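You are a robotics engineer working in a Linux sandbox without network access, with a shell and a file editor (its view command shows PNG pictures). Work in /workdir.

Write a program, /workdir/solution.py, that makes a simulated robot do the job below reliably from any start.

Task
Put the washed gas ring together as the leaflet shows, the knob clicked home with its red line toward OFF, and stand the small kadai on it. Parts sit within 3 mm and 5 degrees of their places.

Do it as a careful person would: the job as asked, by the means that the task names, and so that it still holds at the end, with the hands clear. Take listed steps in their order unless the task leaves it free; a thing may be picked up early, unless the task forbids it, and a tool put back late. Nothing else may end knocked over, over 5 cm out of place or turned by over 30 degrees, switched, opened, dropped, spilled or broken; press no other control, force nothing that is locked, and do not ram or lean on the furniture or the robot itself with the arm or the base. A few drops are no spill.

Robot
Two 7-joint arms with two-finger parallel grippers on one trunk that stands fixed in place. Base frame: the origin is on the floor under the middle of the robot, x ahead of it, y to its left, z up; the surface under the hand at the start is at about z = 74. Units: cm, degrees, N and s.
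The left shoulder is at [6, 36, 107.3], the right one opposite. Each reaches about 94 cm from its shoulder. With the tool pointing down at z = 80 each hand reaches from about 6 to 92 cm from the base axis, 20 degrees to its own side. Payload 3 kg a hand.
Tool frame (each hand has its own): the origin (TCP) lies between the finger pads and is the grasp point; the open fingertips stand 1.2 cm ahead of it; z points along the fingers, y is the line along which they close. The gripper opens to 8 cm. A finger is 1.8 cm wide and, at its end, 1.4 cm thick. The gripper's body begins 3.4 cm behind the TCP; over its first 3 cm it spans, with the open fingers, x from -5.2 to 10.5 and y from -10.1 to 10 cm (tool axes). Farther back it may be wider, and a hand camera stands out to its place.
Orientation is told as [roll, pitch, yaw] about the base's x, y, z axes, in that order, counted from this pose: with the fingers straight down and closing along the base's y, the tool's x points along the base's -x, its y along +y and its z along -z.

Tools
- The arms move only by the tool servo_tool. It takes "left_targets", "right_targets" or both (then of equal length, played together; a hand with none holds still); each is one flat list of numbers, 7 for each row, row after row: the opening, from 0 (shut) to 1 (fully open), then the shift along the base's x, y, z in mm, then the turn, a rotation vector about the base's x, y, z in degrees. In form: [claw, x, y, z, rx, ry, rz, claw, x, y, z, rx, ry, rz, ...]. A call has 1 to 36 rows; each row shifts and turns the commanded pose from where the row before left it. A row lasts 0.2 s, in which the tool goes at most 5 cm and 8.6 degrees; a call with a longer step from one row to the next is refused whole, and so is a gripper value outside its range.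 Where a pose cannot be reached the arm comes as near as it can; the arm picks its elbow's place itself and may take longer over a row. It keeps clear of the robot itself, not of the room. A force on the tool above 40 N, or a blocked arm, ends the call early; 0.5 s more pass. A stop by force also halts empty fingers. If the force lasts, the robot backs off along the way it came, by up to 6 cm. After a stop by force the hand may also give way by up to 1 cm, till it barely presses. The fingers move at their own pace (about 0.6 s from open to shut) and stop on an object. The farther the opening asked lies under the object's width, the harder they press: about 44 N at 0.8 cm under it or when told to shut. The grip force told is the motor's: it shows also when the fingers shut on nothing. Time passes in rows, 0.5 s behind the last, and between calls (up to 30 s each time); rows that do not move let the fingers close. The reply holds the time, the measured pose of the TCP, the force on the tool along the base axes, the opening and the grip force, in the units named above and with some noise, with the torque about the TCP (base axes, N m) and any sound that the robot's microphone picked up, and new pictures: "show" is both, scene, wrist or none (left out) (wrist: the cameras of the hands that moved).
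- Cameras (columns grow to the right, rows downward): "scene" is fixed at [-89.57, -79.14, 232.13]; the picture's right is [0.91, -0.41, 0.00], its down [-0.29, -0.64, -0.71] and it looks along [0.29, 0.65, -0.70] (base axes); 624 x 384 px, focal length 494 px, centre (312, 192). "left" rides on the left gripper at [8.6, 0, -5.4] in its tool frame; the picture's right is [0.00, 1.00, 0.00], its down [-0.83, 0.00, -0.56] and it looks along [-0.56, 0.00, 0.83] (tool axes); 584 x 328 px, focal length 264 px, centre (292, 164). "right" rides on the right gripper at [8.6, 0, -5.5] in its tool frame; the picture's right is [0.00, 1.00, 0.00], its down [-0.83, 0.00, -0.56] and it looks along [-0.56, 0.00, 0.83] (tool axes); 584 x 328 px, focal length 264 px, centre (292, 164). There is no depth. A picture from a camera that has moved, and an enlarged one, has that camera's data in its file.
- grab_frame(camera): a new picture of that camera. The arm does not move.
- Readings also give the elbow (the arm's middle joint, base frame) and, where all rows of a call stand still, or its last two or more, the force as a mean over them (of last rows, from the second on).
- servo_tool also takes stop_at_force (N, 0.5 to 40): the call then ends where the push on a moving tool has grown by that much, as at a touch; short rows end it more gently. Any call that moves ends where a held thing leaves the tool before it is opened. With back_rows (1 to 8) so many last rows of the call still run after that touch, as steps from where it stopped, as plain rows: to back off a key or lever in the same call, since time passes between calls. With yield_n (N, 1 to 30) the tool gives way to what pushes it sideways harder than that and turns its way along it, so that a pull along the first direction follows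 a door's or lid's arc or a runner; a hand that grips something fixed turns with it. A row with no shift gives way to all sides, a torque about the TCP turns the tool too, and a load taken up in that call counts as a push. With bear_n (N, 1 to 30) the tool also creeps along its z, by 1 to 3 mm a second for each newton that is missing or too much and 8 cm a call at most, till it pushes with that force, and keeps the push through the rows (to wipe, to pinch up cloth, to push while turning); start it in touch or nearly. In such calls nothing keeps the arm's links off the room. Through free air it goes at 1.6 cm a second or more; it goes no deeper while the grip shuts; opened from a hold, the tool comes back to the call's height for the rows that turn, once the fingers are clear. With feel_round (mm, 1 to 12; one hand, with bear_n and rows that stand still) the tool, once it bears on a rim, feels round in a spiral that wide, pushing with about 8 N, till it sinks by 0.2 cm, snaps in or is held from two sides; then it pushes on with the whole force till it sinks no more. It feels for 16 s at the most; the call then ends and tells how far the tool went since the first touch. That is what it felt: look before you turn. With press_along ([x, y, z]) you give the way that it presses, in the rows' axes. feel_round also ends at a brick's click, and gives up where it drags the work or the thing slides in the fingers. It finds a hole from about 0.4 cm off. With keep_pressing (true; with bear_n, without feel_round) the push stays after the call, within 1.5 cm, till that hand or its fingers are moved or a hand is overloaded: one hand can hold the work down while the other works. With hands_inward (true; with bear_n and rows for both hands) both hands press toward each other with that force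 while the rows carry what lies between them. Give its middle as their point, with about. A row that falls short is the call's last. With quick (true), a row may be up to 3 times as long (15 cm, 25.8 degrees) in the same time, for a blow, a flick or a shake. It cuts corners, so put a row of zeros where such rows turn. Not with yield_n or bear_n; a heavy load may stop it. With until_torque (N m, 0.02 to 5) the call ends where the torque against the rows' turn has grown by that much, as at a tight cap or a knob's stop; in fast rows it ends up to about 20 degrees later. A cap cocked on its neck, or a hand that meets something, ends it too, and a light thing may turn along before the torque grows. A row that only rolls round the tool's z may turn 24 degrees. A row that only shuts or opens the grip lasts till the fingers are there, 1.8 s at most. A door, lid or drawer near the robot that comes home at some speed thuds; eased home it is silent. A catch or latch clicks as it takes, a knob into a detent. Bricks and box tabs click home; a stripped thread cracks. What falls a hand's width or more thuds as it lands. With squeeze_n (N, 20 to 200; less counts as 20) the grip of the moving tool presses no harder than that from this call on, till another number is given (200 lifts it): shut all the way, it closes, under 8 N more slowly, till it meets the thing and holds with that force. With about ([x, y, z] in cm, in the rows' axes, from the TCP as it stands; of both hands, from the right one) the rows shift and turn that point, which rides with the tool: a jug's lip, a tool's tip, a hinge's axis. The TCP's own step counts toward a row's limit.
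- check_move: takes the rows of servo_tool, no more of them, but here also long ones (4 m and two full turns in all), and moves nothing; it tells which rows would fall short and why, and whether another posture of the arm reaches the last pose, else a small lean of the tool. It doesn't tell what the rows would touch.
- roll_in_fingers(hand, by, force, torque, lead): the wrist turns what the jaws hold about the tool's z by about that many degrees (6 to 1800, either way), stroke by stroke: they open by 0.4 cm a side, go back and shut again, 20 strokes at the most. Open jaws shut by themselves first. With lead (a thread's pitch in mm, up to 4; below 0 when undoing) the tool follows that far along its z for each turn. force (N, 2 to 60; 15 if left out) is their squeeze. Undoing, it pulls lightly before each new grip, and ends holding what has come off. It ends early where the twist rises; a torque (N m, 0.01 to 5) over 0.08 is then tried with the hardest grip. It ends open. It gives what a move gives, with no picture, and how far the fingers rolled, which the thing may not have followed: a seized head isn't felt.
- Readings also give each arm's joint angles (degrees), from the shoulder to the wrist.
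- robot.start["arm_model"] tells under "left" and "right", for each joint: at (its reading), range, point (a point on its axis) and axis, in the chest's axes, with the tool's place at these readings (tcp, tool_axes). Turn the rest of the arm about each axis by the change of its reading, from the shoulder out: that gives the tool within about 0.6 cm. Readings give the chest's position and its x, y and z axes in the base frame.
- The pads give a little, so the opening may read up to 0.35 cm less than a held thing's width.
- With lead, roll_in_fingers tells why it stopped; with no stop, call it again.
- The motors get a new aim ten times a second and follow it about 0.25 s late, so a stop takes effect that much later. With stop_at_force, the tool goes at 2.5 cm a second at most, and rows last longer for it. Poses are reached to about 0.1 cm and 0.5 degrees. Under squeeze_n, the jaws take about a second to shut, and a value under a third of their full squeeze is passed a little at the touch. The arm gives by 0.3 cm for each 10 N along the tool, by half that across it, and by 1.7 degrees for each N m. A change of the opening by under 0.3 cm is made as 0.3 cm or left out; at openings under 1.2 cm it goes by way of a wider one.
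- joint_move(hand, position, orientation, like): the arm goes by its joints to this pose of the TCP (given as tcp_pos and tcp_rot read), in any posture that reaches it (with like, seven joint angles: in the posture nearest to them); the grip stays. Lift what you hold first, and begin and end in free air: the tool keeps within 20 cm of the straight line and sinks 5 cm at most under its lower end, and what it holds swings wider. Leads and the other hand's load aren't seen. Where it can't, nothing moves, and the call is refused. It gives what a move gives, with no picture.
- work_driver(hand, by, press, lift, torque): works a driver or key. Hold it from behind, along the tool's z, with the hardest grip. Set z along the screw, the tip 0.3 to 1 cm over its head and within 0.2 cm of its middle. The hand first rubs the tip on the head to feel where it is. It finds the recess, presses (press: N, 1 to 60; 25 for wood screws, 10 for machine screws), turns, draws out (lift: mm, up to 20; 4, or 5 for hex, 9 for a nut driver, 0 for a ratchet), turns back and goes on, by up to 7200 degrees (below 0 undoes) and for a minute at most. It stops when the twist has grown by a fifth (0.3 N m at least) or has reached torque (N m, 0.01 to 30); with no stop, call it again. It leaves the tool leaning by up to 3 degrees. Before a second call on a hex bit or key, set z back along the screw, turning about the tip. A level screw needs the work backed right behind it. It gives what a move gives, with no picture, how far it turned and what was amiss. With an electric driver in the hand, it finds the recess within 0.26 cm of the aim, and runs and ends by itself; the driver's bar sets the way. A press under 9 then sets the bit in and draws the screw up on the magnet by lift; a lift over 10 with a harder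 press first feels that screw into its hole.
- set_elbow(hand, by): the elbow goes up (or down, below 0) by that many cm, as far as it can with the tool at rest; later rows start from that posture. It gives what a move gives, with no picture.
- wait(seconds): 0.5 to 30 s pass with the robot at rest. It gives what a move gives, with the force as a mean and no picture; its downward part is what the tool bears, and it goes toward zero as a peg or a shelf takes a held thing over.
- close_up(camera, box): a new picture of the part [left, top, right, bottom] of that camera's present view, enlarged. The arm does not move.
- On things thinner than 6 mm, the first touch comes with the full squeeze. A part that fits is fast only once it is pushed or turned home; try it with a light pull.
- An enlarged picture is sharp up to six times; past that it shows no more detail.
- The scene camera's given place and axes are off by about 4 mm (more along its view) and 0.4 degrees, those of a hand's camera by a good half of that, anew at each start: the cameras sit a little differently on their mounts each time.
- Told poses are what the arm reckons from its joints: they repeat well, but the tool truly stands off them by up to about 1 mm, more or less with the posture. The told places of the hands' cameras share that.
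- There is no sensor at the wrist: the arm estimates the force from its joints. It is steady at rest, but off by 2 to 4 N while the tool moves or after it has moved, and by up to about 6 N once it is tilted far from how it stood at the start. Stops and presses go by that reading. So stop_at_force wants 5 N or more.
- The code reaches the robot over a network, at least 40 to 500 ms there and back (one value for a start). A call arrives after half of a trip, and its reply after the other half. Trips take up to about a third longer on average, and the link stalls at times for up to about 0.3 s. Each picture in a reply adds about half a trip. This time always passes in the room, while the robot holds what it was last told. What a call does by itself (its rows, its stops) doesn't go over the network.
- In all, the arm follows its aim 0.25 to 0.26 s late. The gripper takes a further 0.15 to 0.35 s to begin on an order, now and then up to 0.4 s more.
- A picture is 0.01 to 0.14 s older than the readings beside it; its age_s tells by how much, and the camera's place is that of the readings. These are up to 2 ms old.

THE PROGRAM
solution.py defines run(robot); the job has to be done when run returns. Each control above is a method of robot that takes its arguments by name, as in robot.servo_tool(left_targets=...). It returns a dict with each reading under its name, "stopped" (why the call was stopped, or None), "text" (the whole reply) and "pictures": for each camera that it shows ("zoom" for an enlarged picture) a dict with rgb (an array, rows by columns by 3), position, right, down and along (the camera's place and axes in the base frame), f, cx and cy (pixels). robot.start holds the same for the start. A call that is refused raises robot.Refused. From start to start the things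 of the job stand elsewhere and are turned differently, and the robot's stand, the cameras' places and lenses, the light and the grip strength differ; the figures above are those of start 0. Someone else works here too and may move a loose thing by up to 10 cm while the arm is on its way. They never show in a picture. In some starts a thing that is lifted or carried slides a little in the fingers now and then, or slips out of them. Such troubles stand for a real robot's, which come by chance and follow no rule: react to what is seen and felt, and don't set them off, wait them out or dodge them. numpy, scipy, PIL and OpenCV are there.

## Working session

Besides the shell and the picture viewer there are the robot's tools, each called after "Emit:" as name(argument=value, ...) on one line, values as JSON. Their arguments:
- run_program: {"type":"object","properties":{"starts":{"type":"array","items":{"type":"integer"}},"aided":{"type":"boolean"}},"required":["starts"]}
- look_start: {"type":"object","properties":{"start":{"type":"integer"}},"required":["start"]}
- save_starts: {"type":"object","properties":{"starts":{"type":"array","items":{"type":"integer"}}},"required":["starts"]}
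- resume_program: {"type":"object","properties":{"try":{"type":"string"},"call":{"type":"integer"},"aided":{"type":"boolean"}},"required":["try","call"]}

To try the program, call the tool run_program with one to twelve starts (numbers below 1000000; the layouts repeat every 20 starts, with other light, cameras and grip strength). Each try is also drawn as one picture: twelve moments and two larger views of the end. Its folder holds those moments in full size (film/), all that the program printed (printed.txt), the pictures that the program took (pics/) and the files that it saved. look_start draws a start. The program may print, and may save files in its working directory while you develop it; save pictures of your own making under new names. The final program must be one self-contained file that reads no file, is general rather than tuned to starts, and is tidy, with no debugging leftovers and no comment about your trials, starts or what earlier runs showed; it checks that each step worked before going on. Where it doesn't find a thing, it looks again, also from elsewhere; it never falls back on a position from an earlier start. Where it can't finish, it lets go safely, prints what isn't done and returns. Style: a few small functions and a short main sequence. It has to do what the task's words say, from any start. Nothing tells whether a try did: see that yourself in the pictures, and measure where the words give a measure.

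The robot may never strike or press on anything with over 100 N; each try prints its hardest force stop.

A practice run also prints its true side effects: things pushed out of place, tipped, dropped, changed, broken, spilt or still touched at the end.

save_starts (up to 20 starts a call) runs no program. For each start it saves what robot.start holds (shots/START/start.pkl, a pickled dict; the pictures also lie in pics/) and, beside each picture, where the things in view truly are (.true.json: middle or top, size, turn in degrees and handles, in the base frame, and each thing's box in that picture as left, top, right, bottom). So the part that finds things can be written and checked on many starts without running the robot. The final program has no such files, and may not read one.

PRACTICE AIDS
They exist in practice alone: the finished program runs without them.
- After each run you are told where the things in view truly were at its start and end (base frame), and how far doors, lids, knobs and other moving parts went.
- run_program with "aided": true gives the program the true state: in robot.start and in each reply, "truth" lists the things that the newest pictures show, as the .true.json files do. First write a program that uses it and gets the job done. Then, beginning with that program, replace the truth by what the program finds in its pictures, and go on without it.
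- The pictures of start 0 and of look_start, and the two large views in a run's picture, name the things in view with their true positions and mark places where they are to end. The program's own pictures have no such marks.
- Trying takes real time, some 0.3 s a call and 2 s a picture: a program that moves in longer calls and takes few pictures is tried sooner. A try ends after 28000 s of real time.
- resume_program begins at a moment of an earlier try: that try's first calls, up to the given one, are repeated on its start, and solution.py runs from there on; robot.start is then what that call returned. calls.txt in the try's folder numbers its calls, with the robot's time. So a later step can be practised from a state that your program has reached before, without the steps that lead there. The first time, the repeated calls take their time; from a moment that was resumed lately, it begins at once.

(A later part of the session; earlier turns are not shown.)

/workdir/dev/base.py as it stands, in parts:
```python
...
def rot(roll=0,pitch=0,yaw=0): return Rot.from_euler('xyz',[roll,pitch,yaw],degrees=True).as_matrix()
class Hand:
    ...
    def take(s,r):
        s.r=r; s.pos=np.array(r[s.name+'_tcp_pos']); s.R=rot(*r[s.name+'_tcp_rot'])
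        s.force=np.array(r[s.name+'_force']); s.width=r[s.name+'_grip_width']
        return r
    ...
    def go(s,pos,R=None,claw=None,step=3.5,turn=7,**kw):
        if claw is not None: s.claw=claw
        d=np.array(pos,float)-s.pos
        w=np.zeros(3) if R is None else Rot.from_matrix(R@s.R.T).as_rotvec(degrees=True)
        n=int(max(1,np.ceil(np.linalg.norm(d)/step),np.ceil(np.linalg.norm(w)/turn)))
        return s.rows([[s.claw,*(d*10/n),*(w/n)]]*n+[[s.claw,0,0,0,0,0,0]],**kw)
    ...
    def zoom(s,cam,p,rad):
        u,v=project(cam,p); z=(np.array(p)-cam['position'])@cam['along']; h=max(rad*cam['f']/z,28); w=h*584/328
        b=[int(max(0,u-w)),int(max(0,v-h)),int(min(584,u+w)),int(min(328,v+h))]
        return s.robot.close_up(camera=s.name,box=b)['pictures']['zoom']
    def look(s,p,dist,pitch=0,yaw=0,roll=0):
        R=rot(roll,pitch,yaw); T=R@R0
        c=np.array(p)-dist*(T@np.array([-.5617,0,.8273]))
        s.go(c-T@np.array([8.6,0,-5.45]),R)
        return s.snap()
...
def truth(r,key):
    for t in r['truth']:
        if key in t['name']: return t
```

View /workdir/pics/a.png

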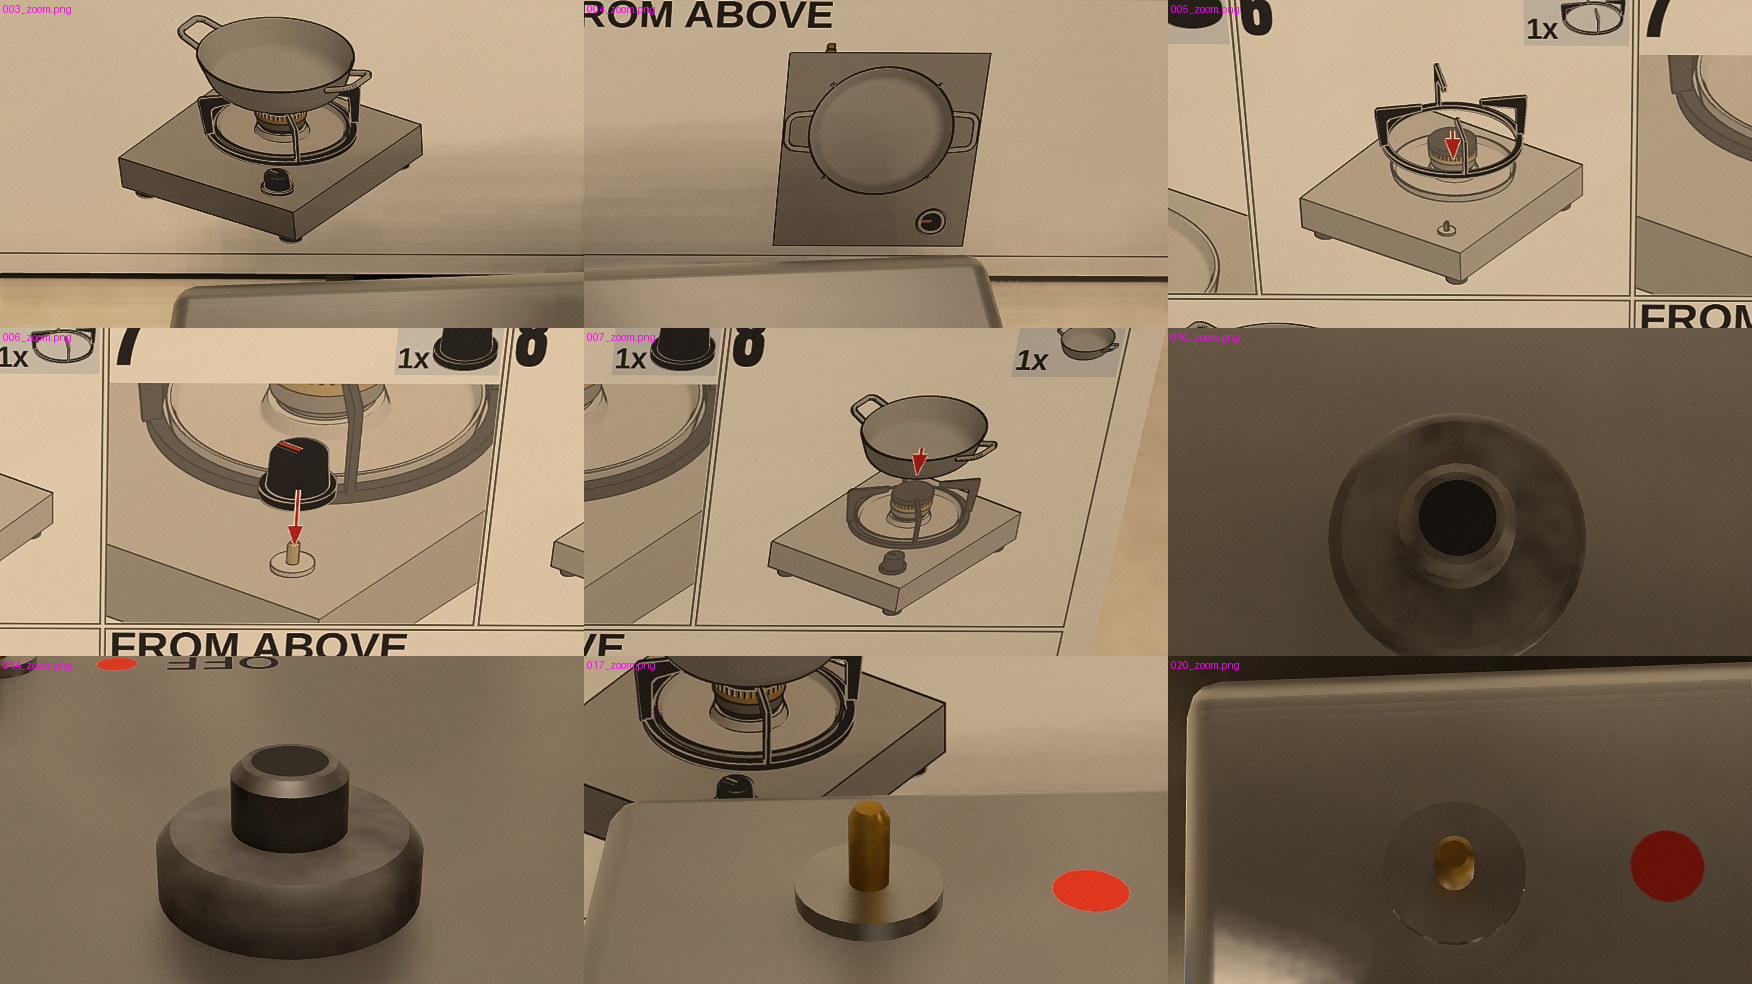

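View /workdir/pics/b.png

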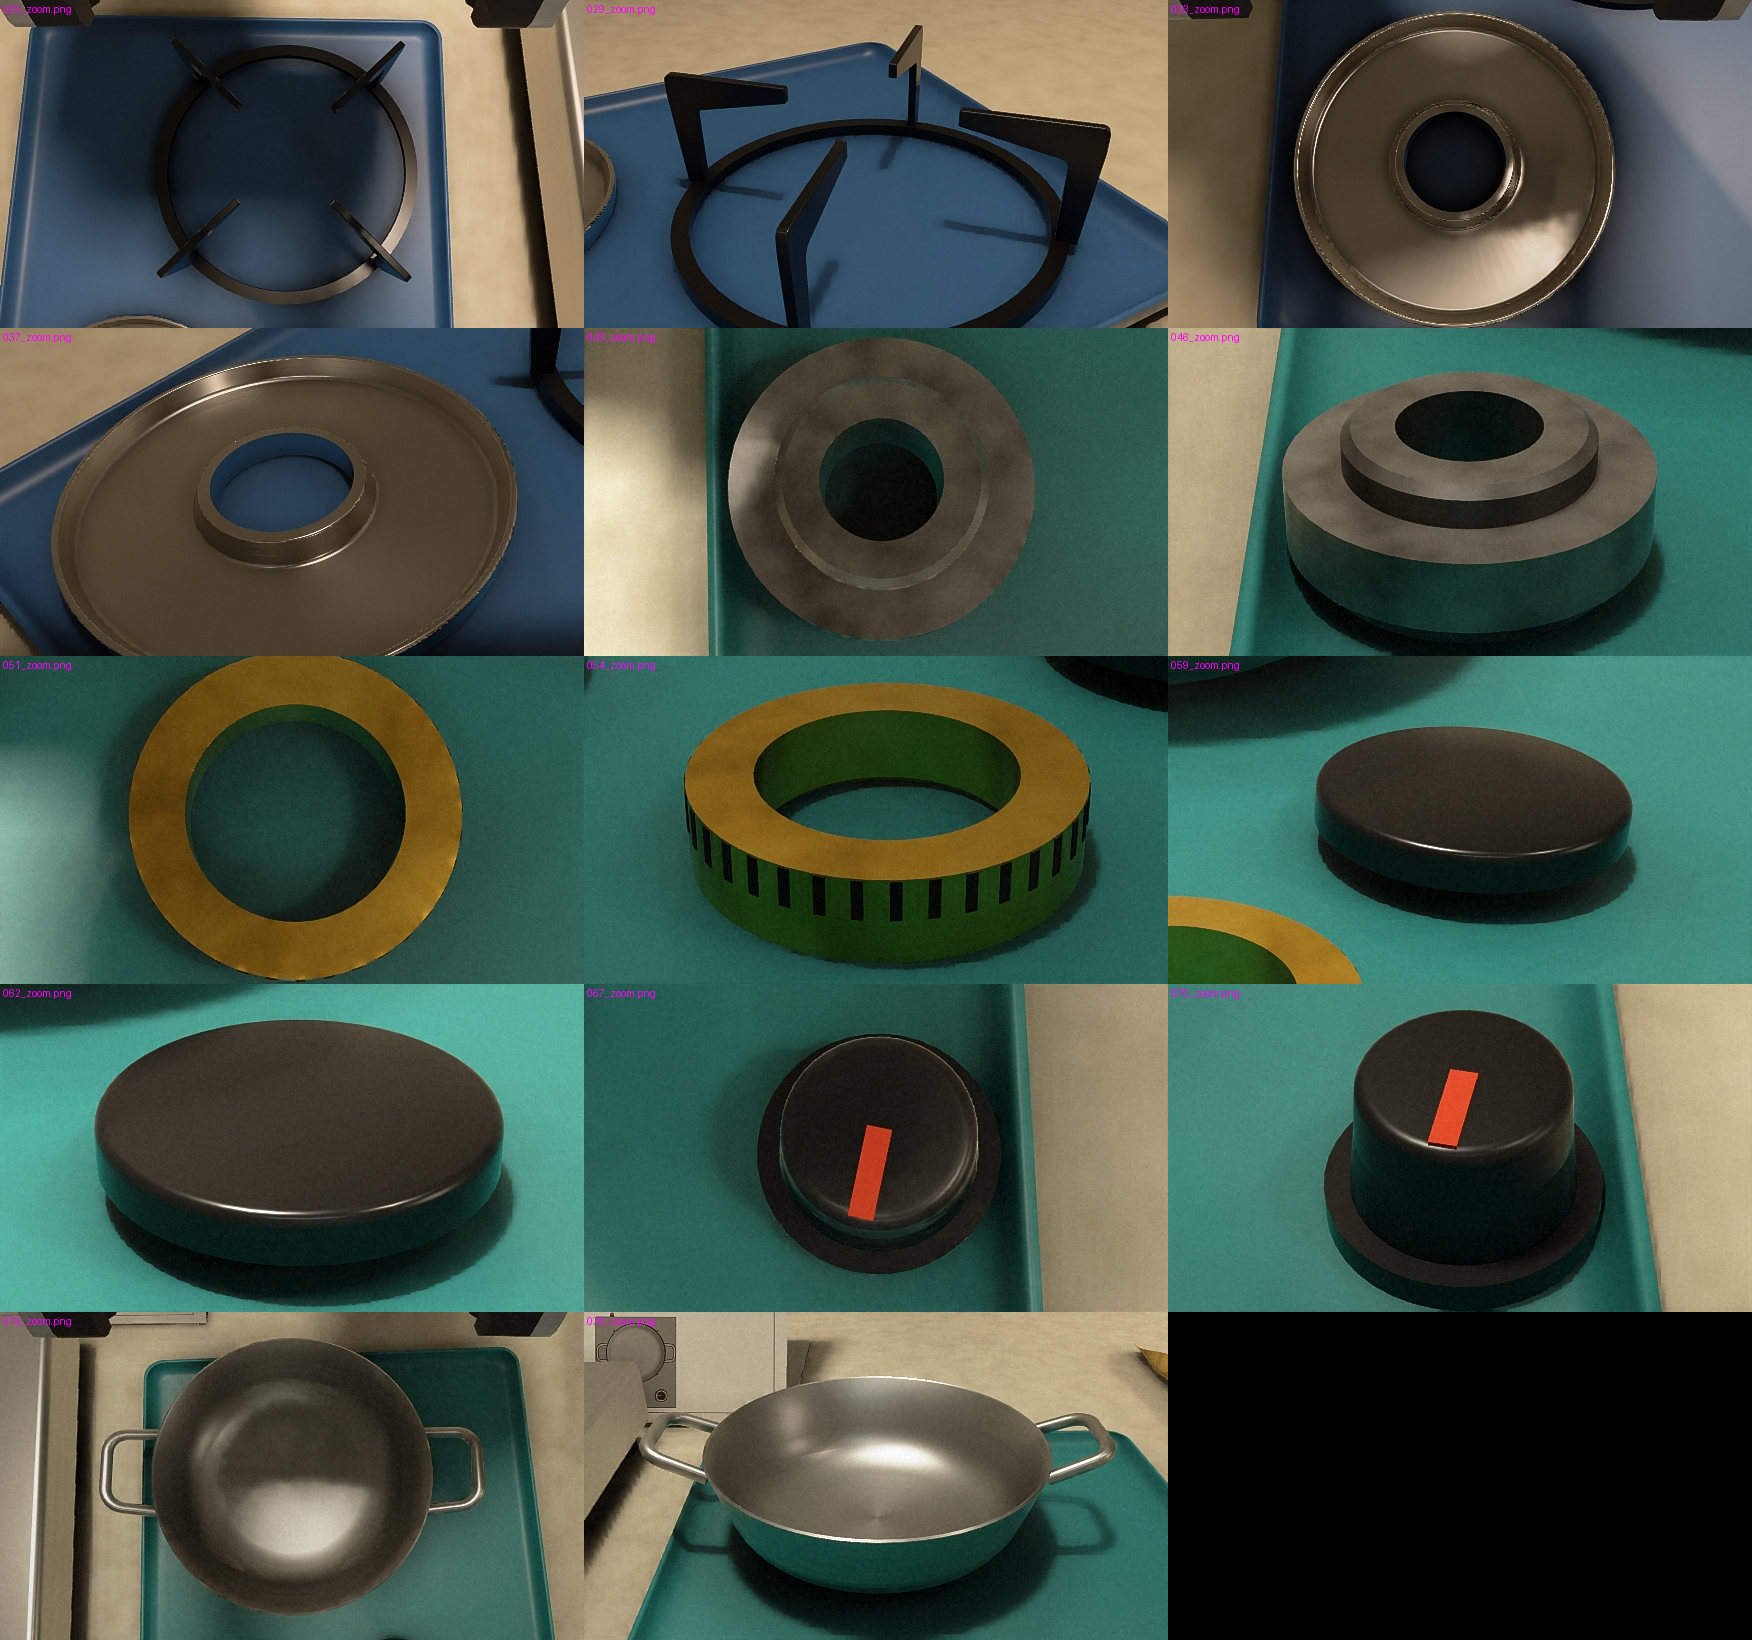

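```bash
cd /workdir; cat runs/004_start1/printed.txt | head; cat runs/004_start1/calls.txt | sed -n 50,70p | tr '\n' ';'; echo; for f in runs/004_start1/pics/*zoom.json; do echo $(basename $f) $(cat $f); done
```

```text
50 45.3 s servo_tool;51 45.4 s grab_frame;52 45.5 s close_up;53 46.9 s servo_tool;54 47.0 s grab_frame;55 47.1 s close_up;56 48.6 s servo_tool;57 51.0 s servo_tool;58 51.1 s grab_frame;59 51.2 s close_up;60 53.2 s servo_tool;61 53.3 s grab_frame;62 53.4 s close_up;63 55.0 s servo_tool;64 57.6 s servo_tool;65 57.6 s grab_frame;66 57.7 s close_up;67 60.7 s servo_tool;68 60.8 s grab_frame;69 61.0 s close_up;70 62.4 s servo_tool;
003_zoom.json {"position": [50.69, 18.97, 112.7], "right": [-0.0006, 1.0, 0.0005], "down": [0.7753, 0.0002, 0.6316], "along": [0.6316, 0.0008, -0.7753], "f": 1307.7, "cx": 0.0, "cy": 391.7, "age_s": 0.044}
004_zoom.json {"position": [50.7, 18.98, 112.69], "right": [-0.0006, 1.0, 0.0003], "down": [0.7754, 0.0003, 0.6315], "along": [0.6315, 0.0006, -0.7754], "f": 1296.7, "cx": 652.7, "cy": 389.7, "age_s": 0.05}
005_zoom.json {"position": [50.69, 18.99, 112.7], "right": [-0.0007, 1.0, 0.0002], "down": [0.7754, 0.0004, 0.6315], "along": [0.6315, 0.0006, -0.7754], "f": 1365.6, "cx": 149.9, "cy": 89.1, "age_s": 0.036}
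006_zoom.json {"position": [50.69, 18.99, 112.69], "right": [-0.0007, 1.0, 0.0001], "down": [0.7754, 0.0004, 0.6315], "along": [0.6315, 0.0006, -0.7754], "f": 1365.6, "cx": 511.6, "cy": 89.1, "age_s": 0.023}
007_zoom.json {"position": [50.69, 18.99, 112.7], "right": [-0.0007, 1.0, 0.0001], "down": [0.7754, 0.0005, 0.6315], "along": [0.6315, 0.0006, -0.7754], "f": 1365.6, "cx": 878.6, "cy": 89.1, "age_s": 0.029}
010_zoom.json {"position": [45.17, 17.34, 104.3], "right": [-0.0019, 1.0, -0.0018], "down": [0.9706, 0.0023, 0.2407], "along": [0.2407, -0.0012, -0.9706], "f": 1313.2, "cx": 294.5, "cy": 169.0, "age_s": 0.032}
014_zoom.json {"position": [32.95, 17.43, 89.81], "right": [0.0043, 1.0, 0.0001], "down": [0.438, -0.0019, 0.899], "along": [0.899, -0.0038, -0.438], "f": 1094.4, "cx": 298.2, "cy": 170.2, "age_s": 0.026}
017_zoom.json {"position": [45.83, 25.36, 91.25], "right": [-0.0016, 1.0, 0.0044], "down": [0.5071, -0.0031, 0.8619], "along": [0.8619, 0.0036, -0.5071], "f": 1313.2, "cx": 304.4, "cy": 173.9, "age_s": 0.029}
020_zoom.json {"position": [58.33, 25.26, 100.51], "right": [-0.0015, 1.0, 0.0031], "down": [0.9716, 0.0007, 0.2365], "along": [0.2365, 0.0033, -0.9716], "f": 1313.2, "cx": 294.5, "cy": 169.0, "age_s": 0.02}
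025_zoom.json {"position": [47.99, 44.93, 105.11], "right": [-0.0022, 1.0, 0.0008], "down": [0.9868, 0.002, 0.1622], "along": [0.1622, 0.0012, -0.9868], "f": 460.6, "cx": 294.6, "cy": 165.7, "age_s": 0.023}
029_zoom.json {"position": [40.55, 24.11, 91.81], "right": [-0.866, 0.5, 0.0024], "down": [0.2586, 0.4439, 0.8579], "along": [0.4279, 0.7436, -0.5138], "f": 653.9, "cx": 294.5, "cy": 166.5, "age_s": 0.042}
033_zoom.json {"position": [31.96, 53.93, 98.67], "right": [-0.0041, 1.0, -0.0028], "down": [0.9872, 0.0045, 0.1599], "along": [0.16, -0.0021, -0.9872], "f": 489.7, "cx": 292.0, "cy": 164.9, "age_s": 0.05}
037_zoom.json {"position": [26.05, 40.28, 90.63], "right": [-0.7001, 0.707, 0.0999], "down": [0.5405, 0.4333, 0.7212], "along": [0.4666, 0.5589, -0.6855], "f": 668.0, "cx": 257.9, "cy": 167.8, "age_s": 0.033}
043_zoom.json {"position": [37.39, -2.58, 95.1], "right": [0.002, 1.0, 0.0014], "down": [0.9871, -0.0022, 0.1602], "along": [0.1602, 0.0011, -0.9871], "f": 1083.4, "cx": 296.1, "cy": 164.0, "age_s": 0.049}
046_zoom.json {"position": [20.87, -2.66, 87.24], "right": [-0.0009, 1.0, 0.0023], "down": [0.5131, -0.0015, 0.8584], "along": [0.8584, 0.0019, -0.5131], "f": 1543.1, "cx": 292.0, "cy": 164.0, "age_s": 0.031}
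051_zoom.json {"position": [31.63, -10.79, 94.64], "right": [-0.0054, 1.0, 0.0001], "down": [0.987, 0.0054, 0.1608], "along": [0.1608, 0.0011, -0.987], "f": 1086.7, "cx": 296.1, "cy": 161.9, "age_s": 0.047}
054_zoom.json {"position": [15.17, -10.83, 86.71], "right": [0.001, 1.0, 0.0018], "down": [0.5138, -0.002, 0.858], "along": [0.858, 0.0, -0.5138], "f": 1543.1, "cx": 292.0, "cy": 164.0, "age_s": 0.042}
059_zoom.json {"position": [15.16, -10.88, 88.17], "right": [0.0005, 1.0, 0.0018], "down": [0.5147, -0.0019, 0.8574], "along": [0.8574, 0.0005, -0.5147], "f": 1543.1, "cx": 589.8, "cy": 29.7, "age_s": 0.026}
062_zoom.json {"position": [22.33, -16.55, 86.8], "right": [-0.0006, 1.0, 0.0013], "down": [0.5151, -0.0008, 0.8571], "along": [0.8571, 0.0011, -0.5151], "f": 1547.6, "cx": 300.8, "cy": 158.1, "age_s": 0.027}
067_zoom.json {"position": [34.0, -25.23, 95.14], "right": [0.0021, 1.0, 0.0062], "down": [0.987, -0.0031, 0.1607], "along": [0.1607, 0.0057, -0.987], "f": 1296.7, "cx": 299.4, "cy": 164.0, "age_s": 0.023}
070_zoom.json {"position": [22.73, -25.2, 90.64], "right": [0.0028, 1.0, -0.0033], "down": [0.7576, -0.0, 0.6528], "along": [0.6528, -0.0043, -0.7576], "f": 1543.1, "cx": 286.2, "cy": 82.2, "age_s": 0.042}
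075_zoom.json {"position": [51.11, -9.71, 107.03], "right": [0.0036, 1.0, 0.0065], "down": [0.9874, -0.0046, 0.1582], "along": [0.1582, 0.0058, -0.9874], "f": 446.0, "cx": 293.7, "cy": 164.0, "age_s": 0.034}
078_zoom.json {"position": [27.5, -9.47, 94.3], "right": [0.0002, 1.0, -0.0039], "down": [0.511, 0.0032, 0.8595], "along": [0.8595, -0.0022, -0.511], "f": 617.2, "cx": 294.3, "cy": 164.0, "age_s": 0.043}
```

```bash
cd /workdir; cat > dev/tools.py <<'EOF'
import numpy as np, cv2, json, glob
from PIL import Image
from scipy.ndimage import map_coordinates
from scipy.optimize import least_squares
from scipy.spatial.transform import Rotation as Rot
def load(f):
    f=f.replace('.png','')
    c={k:(np.array(v) if isinstance(v,list) else v) for k,v in json.load(open(f+'.json')).items()}
    c['rgb']=np.array(Image.open(f+'.png').convert('RGB')); return c
def project(c,P):
    d=np.asarray(P,float)-c['position']; z=d@c['along']
    return np.stack([c['cx']+c['f']*(d@c['right'])/z,c['cy']+c['f']*(d@c['down'])/z],-1)
def ray(c,u,v): return c['along']+c['right']*(u-c['cx'])/c['f']+c['down']*(v-c['cy'])/c['f']
def onz(c,u,v,z):
    d=ray(c,u,v); return c['position']+d*(z-c['position'][2])/d[2]
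def shifted(c,d):
    A=np.array([c['right'],c['down'],c['along']]).T
    B=A@Rot.from_rotvec(np.radians(d[3:6])).as_matrix()
    return dict(c,position=c['position']+A@d[:3],right=B[:,0],down=B[:,1],along=B[:,2])
def snap(c,uv,n,reach):
    if 'g' not in c: c['g']=cv2.GaussianBlur(np.sqrt(c['rgb'].astype(np.float32)),(0,0),1.0)
    s=np.arange(-reach-1,reach+1.01,.5)
    q=(uv[:,None]+n[:,None]*s[None,:,None]-.5).astype(np.float32)
    p=cv2.remap(c['g'],q[...,0],q[...,1],cv2.INTER_LINEAR,borderMode=cv2.BORDER_REPLICATE)
    g=np.linalg.norm(p[:,2:]-p[:,:-2],axis=2); k=g[:,1:-1].argmax(1)+1; i=np.arange(len(uv))
    a,b,d=g[i,k-1],g[i,k],g[i,k+1]
    off=s[1:-1][k]+.25*np.clip((a-d)/(a-2*b+d-1e-9),-1,1)
    ok=(b>.06)&(uv[:,0]>3)&(uv[:,0]<581)&(uv[:,1]>3)&(uv[:,1]<325)
    return uv+n*off[:,None],ok
EOF
cat > dev/geo.py <<'EOF'
import sys; sys.path.insert(0,'dev')
from tools import *
D='runs/004_start1/pics/%03d_zoom'
# circles: r,z,side
parts={
'base':([43,46],[40.6,-2.6],[(1.08,76.6,'all'),(1.72,76.6,'front'),(1.86,76.46,'front'),(1.86,76.05,'front1'),(2.7,76.05,'front+'),(2.7,74.7,'front1')]),
'flame':([51,54],[34.9,-10.8],[(1.92,75.7,'all'),(2.9,75.7,'all'),(2.9,74.45,'front1')]),
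'top':([59,62],[42.1,-16.6],[(2.95,75.6,'back'),(2.95,75.0,'front')]),
'knob':([67,70],[37.2,-25.2],[(1.9,74.8,'front+'),(1.9,74.4,'front1'),(1.35,76.75,'back'),(1.53,74.8,'front1')]),
'kadai':([75,78],[55.9,-9.6],[(8.7,79.6,'back'),(8.7,79.6,'front')]),
'drip':([33,37],[35.8,53.9],[(7.6,75.5,'all'),(2.35,75.5,'all'),(2.7,75.5,'all'),(3.05,74.6,'front'),(6.9,74.6,'back')]),
'rest':([25,29],[52.5,44.9],[(8.5,75.0,'back'),(7.75,75.0,'front'),(8.5,74.4,'front1')]),
'spig':([10,14],[50.9,17.3],[(.72,82.4,'all'),(.97,82.1,'front'),(.97,81.1,'front1'),(1.97,81.1,'front'),(2.2,79.6,'front1')]),
'spin':([20,17],[63,25.3],[(.2,81.6,'all'),(1.1,80,'front+'),(1.1,79.7,'front1'),(.3,80,'front1')]),
}
def picks():
    # axis from the top view, profile from the oblique view
    pass
name=sys.argv[1]
ids,xy,circ=parts[name]
cams=[load(D%i) for i in ids]
def angles(c,side,vi):
    a0=np.arctan2(*(c['position'][:2]-xy)[::-1])
    if side=='front1' and vi==0: return np.zeros(0)
    lo,hi={'all':(-180,180),'front':(-70,70),'front1':(-70,70),'front+':(-100,100),'back':(110,250)}[side]
    return a0+np.radians(np.linspace(lo,hi,50))
def ring(xy,r,z,a): return np.c_[xy[0]+r*np.cos(a),xy[1]+r*np.sin(a),np.full(len(a),z)]
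x=np.r_[xy,np.zeros(6),np.ravel([c[:2] for c in circ])]
x0=x.copy()
def curves(x):
    for vi,c in enumerate(cams):
        cc=shifted(c,x[2:8])
        for k,(_,_,side) in enumerate(circ):
            a=angles(c,side,vi)
            if len(a): yield vi,project(cc,ring(x[:2],*x[8+2*k:10+2*k],a)),project(cc,ring(x[:2],*x[8+2*k:10+2*k],a+.01))
for it,reach in enumerate([16,16,12,8,8,5,5,3,3]):
    obs=[]
    for vi,uv,uv2 in curves(x):
        t=uv2-uv; n=t[:,::-1]*[1,-1]/np.linalg.norm(t,axis=1)[:,None]
        obs.append((n,*snap(cams[vi],uv,n,reach)))
    pr=np.r_[[.05]*2,[.2]*3,[.15]*3,[.003 if it<3 else .3]*(len(x)-8)]
    def res(x): return np.concatenate([((uv-q)*n).sum(1)*ok for (vi,uv,_),(n,q,ok) in zip(curves(x),obs)]+[(x-x0)/pr])
    x=least_squares(res,x,loss='cauchy',f_scale=max(1,reach/5)).x
print(name,x[:8].round(3)); print(x[8:].reshape(-1,2).round(3).tolist())
ims=[c['rgb'].copy() for c in cams]
for vi,uv,_ in curves(x):
    for u,v in uv: cv2.circle(ims[vi],(int(u),int(v)),0,(255,0,255),-1)
Image.fromarray(np.hstack([i[::-1,::-1] for i in ims])).save(f'pics/geo_{name}.png')
EOF
for n in base flame top knob kadai drip rest spig spin; do python3 dev/geo.py $n; done
python3 -c "
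from PIL import Image
M=Image.new('RGB',(1168*2,328*5))
for k,n in enumerate('base flame top knob kadai drip rest spig spin'.split()): M.paste(Image.open(f'pics/geo_{n}.png'),(k%2*1168,k//2*328))
M.save('pics/a.png')"
```

```text
base [ 4.062e+01 -2.600e+00 -5.000e-03 -4.000e-03  2.200e-02 -2.300e-02
  4.030e-01 -8.600e-02]
[[1.079, 76.579], [1.888, 76.43], [1.888, 76.429], [1.879, 75.971], [2.744, 75.969], [2.748, 74.851]]
flame [ 3.4892e+01 -1.0795e+01 -4.2000e-01 -4.0000e-02 -1.9000e-02 -9.9000e-02
  1.5410e+00 -7.9400e-01]
[[1.949, 75.741], [2.946, 75.736], [2.934, 74.415]]
top [ 4.2094e+01 -1.6606e+01  1.2800e-01  1.6000e-02  2.5200e-01  5.5000e-02
  3.9000e-02  5.7000e-02]
[[2.869, 75.701], [2.968, 74.99]]
knob [ 3.7206e+01 -2.5204e+01  7.3000e-02 -4.2000e-02  4.2000e-02 -1.4000e-02
 -8.0000e-03  5.2500e-01]
[[1.931, 74.882], [1.946, 74.403], [1.416, 76.683], [1.575, 74.885]]
kadai [ 5.5884e+01 -9.6020e+00  3.7000e-02 -1.1800e-01 -2.2000e-02 -1.2200e-01
  1.1100e-01 -1.4800e-01]
[[8.758, 79.533], [8.818, 79.514]]
drip [ 3.5815e+01  5.3927e+01 -1.2200e-01  1.1000e-02 -8.0000e-03  3.0000e-03
 -1.7300e-01  1.9000e-02]
[[7.7, 75.472], [2.433, 75.579], [2.433, 75.579], [2.39, 73.817], [7.005, 74.89]]
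rest [ 5.2554e+01  4.4901e+01  1.5300e-01 -9.0000e-03  1.5000e-02 -7.4000e-02
 -6.6400e-01  1.0000e-02]
[[7.885, 74.481], [7.847, 75.069], [8.561, 74.256]]
spig [ 5.0927e+01  1.7297e+01  8.0900e-01 -3.0000e-01  1.5000e-02  1.2200e-01
 -2.2530e+00  8.0700e-01]
[[0.695, 81.727], [1.08, 81.487], [1.075, 80.408], [2.205, 81.119], [2.485, 79.114]]
spin [ 6.3001e+01  2.5303e+01 -4.3000e-02  6.3000e-02  1.9000e-02 -6.2000e-02
 -1.2000e-02 -3.0000e-03]
[[0.436, 81.689], [1.163, 79.963], [1.163, 79.963], [0.312, 79.96]]
```

View /workdir/pics/a.png

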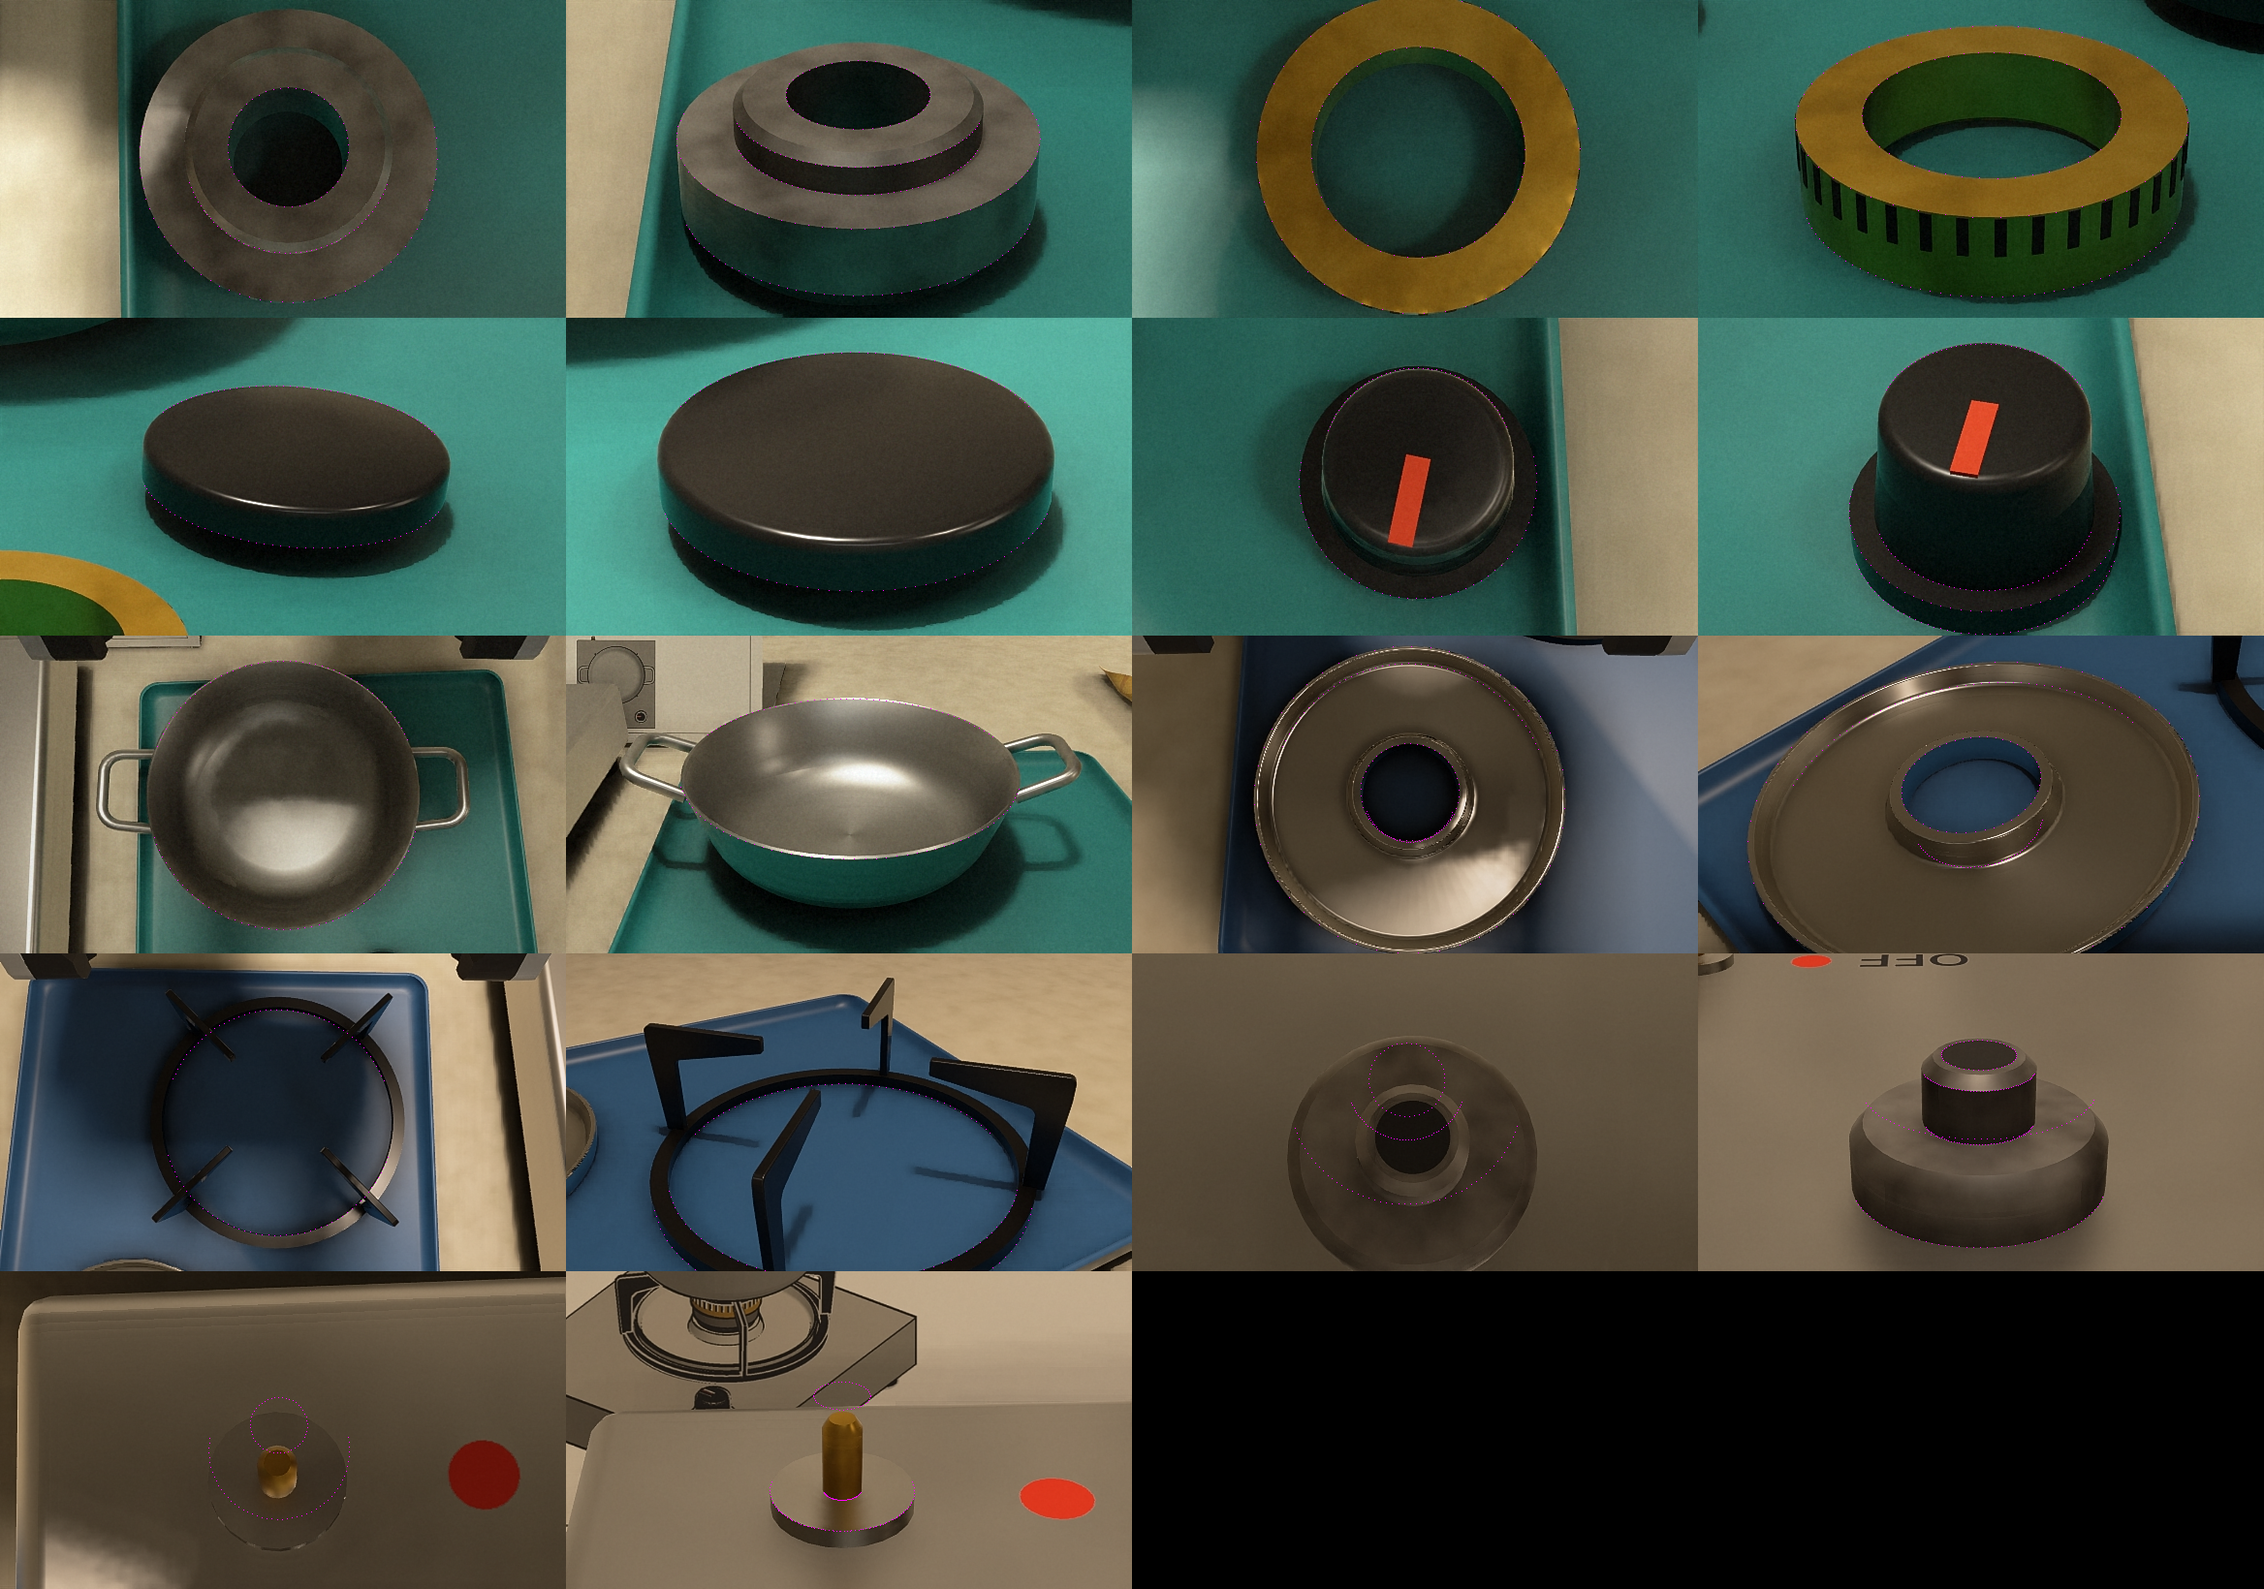

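```bash
cd /workdir; cat >> dev/tools.py <<'EOF'
def tri(obs):
    A=np.zeros((3,3)); b=np.zeros(3)
    for c,u,v in obs:
        d=ray(c,u,v); d/=np.linalg.norm(d); M=np.eye(3)-np.outer(d,d); A+=M; b+=M@c['position']
    return np.linalg.solve(A,b)
EOF
python3 - <<'EOF'
import sys; sys.path.insert(0,'dev')
from tools import *
import pickle
D='runs/004_start1/pics/%03d_zoom'; c=lambda i: load(D%i)
print(tri([(c(10),295,139),(c(14),294,224)]), tri([(c(17),299,178),(c(20),298,131)]), tri([(c(17),77,93),(c(20),85,118)]))
R0=np.diag([-1.,1.,-1.])
for i in range(6):
    s=pickle.load(open(f'shots/{i}/start.pkl','rb'))
    for h in ('left','right'):
        T=Rot.from_euler('xyz',s[h+'_tcp_rot'],degrees=True).as_matrix()@R0; p=s['pictures'][h]
        print(i,h,(T.T@(p['position']-s[h+'_tcp_pos'])).round(2),(T.T@p['along']).round(4),(T.T@p['right']).round(4))
EOF
cat > dev/e2.py <<'EOF'
def run(robot):
    L=Hand(robot,'left'); Rh=Hand(robot,'right'); s=robot.start
    st=truth(s,'single'); Y=rot(yaw=st['yaw']+90); C=np.array([*st['centre'][:2],0.])
    spin=C+Y@[-10.2,-7.7,80.3]; dot=C+Y@[-10.3,-4.4,79.1]; spig=C+Y@[2,0,81]
    print(robot.check_move(left_targets=[1,0,0,-100,0,0,0, 1,300,0,0,0,0,0, 1,300,0,0,0,0,0,1,-600,0,0,0,0,170,1,0,0,0,0,0,100]))
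    print(robot.check_move(left_targets=[1,0,0,-100,0,0,0]))
    log=[]
    for H,O,park,y0 in ((L,Rh,[40,-35,105],-20),(Rh,L,[40,55,105],40)):
        O.go(park,rot())
        H.go([40,H.pos[1],105],rot())
        for k,(d,pitch,yaw,roll) in enumerate([(25,25,0,0),(18,0,0,0),(18,0,-60,0),(26,20,-80,0),(18,0,-20,10),(18,0,60,0),(24,20,90,0),(18,0,110,0),(30,0,30,0),(20,-15,10,0)]):
            c=H.look((spin+dot)/2,d,pitch,yaw+y0,roll); robot.wait(seconds=.5)
            c=H.snap()
            z=H.zoom(c,(spin+dot)/2,2.6); log.append((H.name,'dot',z,H.pos,H.R))
            u,v=project(c,spig)
            if 40<u<540 and 30<v<235: log.append((H.name,'spig',H.zoom(c,spig,2.8),H.pos,H.R))
            log.append((H.name,'full',c,H.pos,H.R))
        H.go([45,H.pos[1],100],rot())
        for claw in (1,.6):
            H.go(H.pos,claw=claw); robot.wait(seconds=1); H.take(robot.wait(seconds=.5))
            for u in (-1,1):
                uc=292+u*(claw*4+1)*26
                log.append((H.name,'finger',robot.close_up(camera=H.name,box=[int(uc-89),228,int(uc+89),328])['pictures']['zoom'],H.pos,H.R,H.width))
        H.go(H.pos,claw=1)
    pickle.dump((st,log),open('log.pkl','wb'))
EOF
cat dev/base.py dev/e2.py > solution.py
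```

```text
[50.05175093 17.30344648 82.49377456] [62.35838226 25.3624709  81.5946943 ] [62.48748807 21.97958983 80.0037562 ]
0 left [ 8.56 -0.02 -5.5 ] [-0.5617 -0.0026  0.8273] [-0.0017  1.      0.0019]
0 right [ 8.59  0.06 -5.38] [-0.5612 -0.0017  0.8277] [-3.0e-04  1.0e+00  1.9e-03]
1 left [ 8.55  0.02 -5.48] [-0.5606  0.0014  0.8281] [ 5.0e-04  1.0e+00 -1.3e-03]
1 right [ 8.66  0.01 -5.34] [-5.607e-01 -5.000e-04  8.279e-01] [-8.e-04  1.e+00  0.e+00]
2 left [ 8.54  0.02 -5.53] [-5.620e-01 -4.000e-04  8.271e-01] [2.e-04 1.e+00 5.e-04]
2 right [ 8.59 -0.05 -5.38] [-0.5619 -0.0012  0.8272] [-8.e-04  1.e+00  1.e-03]
3 left [ 8.57 -0.05 -5.49] [-0.5625 -0.0012  0.8268] [-2.0e-04  1.0e+00  1.3e-03]
3 right [ 8.57  0.07 -5.36] [-5.623e-01 -2.000e-04  8.269e-01] [1.e-03 1.e+00 9.e-04]
4 left [ 8.61 -0.03 -5.51] [-5.631e-01 -4.000e-04  8.264e-01] [7.e-04 1.e+00 9.e-04]
4 right [ 8.51  0.01 -5.43] [-0.5636  0.      0.826 ] [0.0014 1.     0.001 ]
5 left [ 8.55  0.   -5.5 ] [-0.5623  0.      0.827 ] [2.e-04 1.e+00 2.e-04]
5 right [ 8.62  0.04 -5.37] [-0.5621  0.0012  0.827 ] [ 1.6e-03  1.0e+00 -3.0e-04]
```

```bash
cd /workdir; sed -i 's/spin=C+Y@\[-10.2,-7.7,80.3\]; dot=C+Y@\[-10.3,-4.4,79.1\]; spig=C+Y@\[2,0,81\]/spin=C+Y@[-9.75,-7.72,80.8]; dot=C+Y@[-9.75,-4.34,80]; spig=C+Y@[2.85,0,81.3]/' dev/e2.py; cat dev/base.py dev/e2.py > solution.py
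```

```text
(no output)
```

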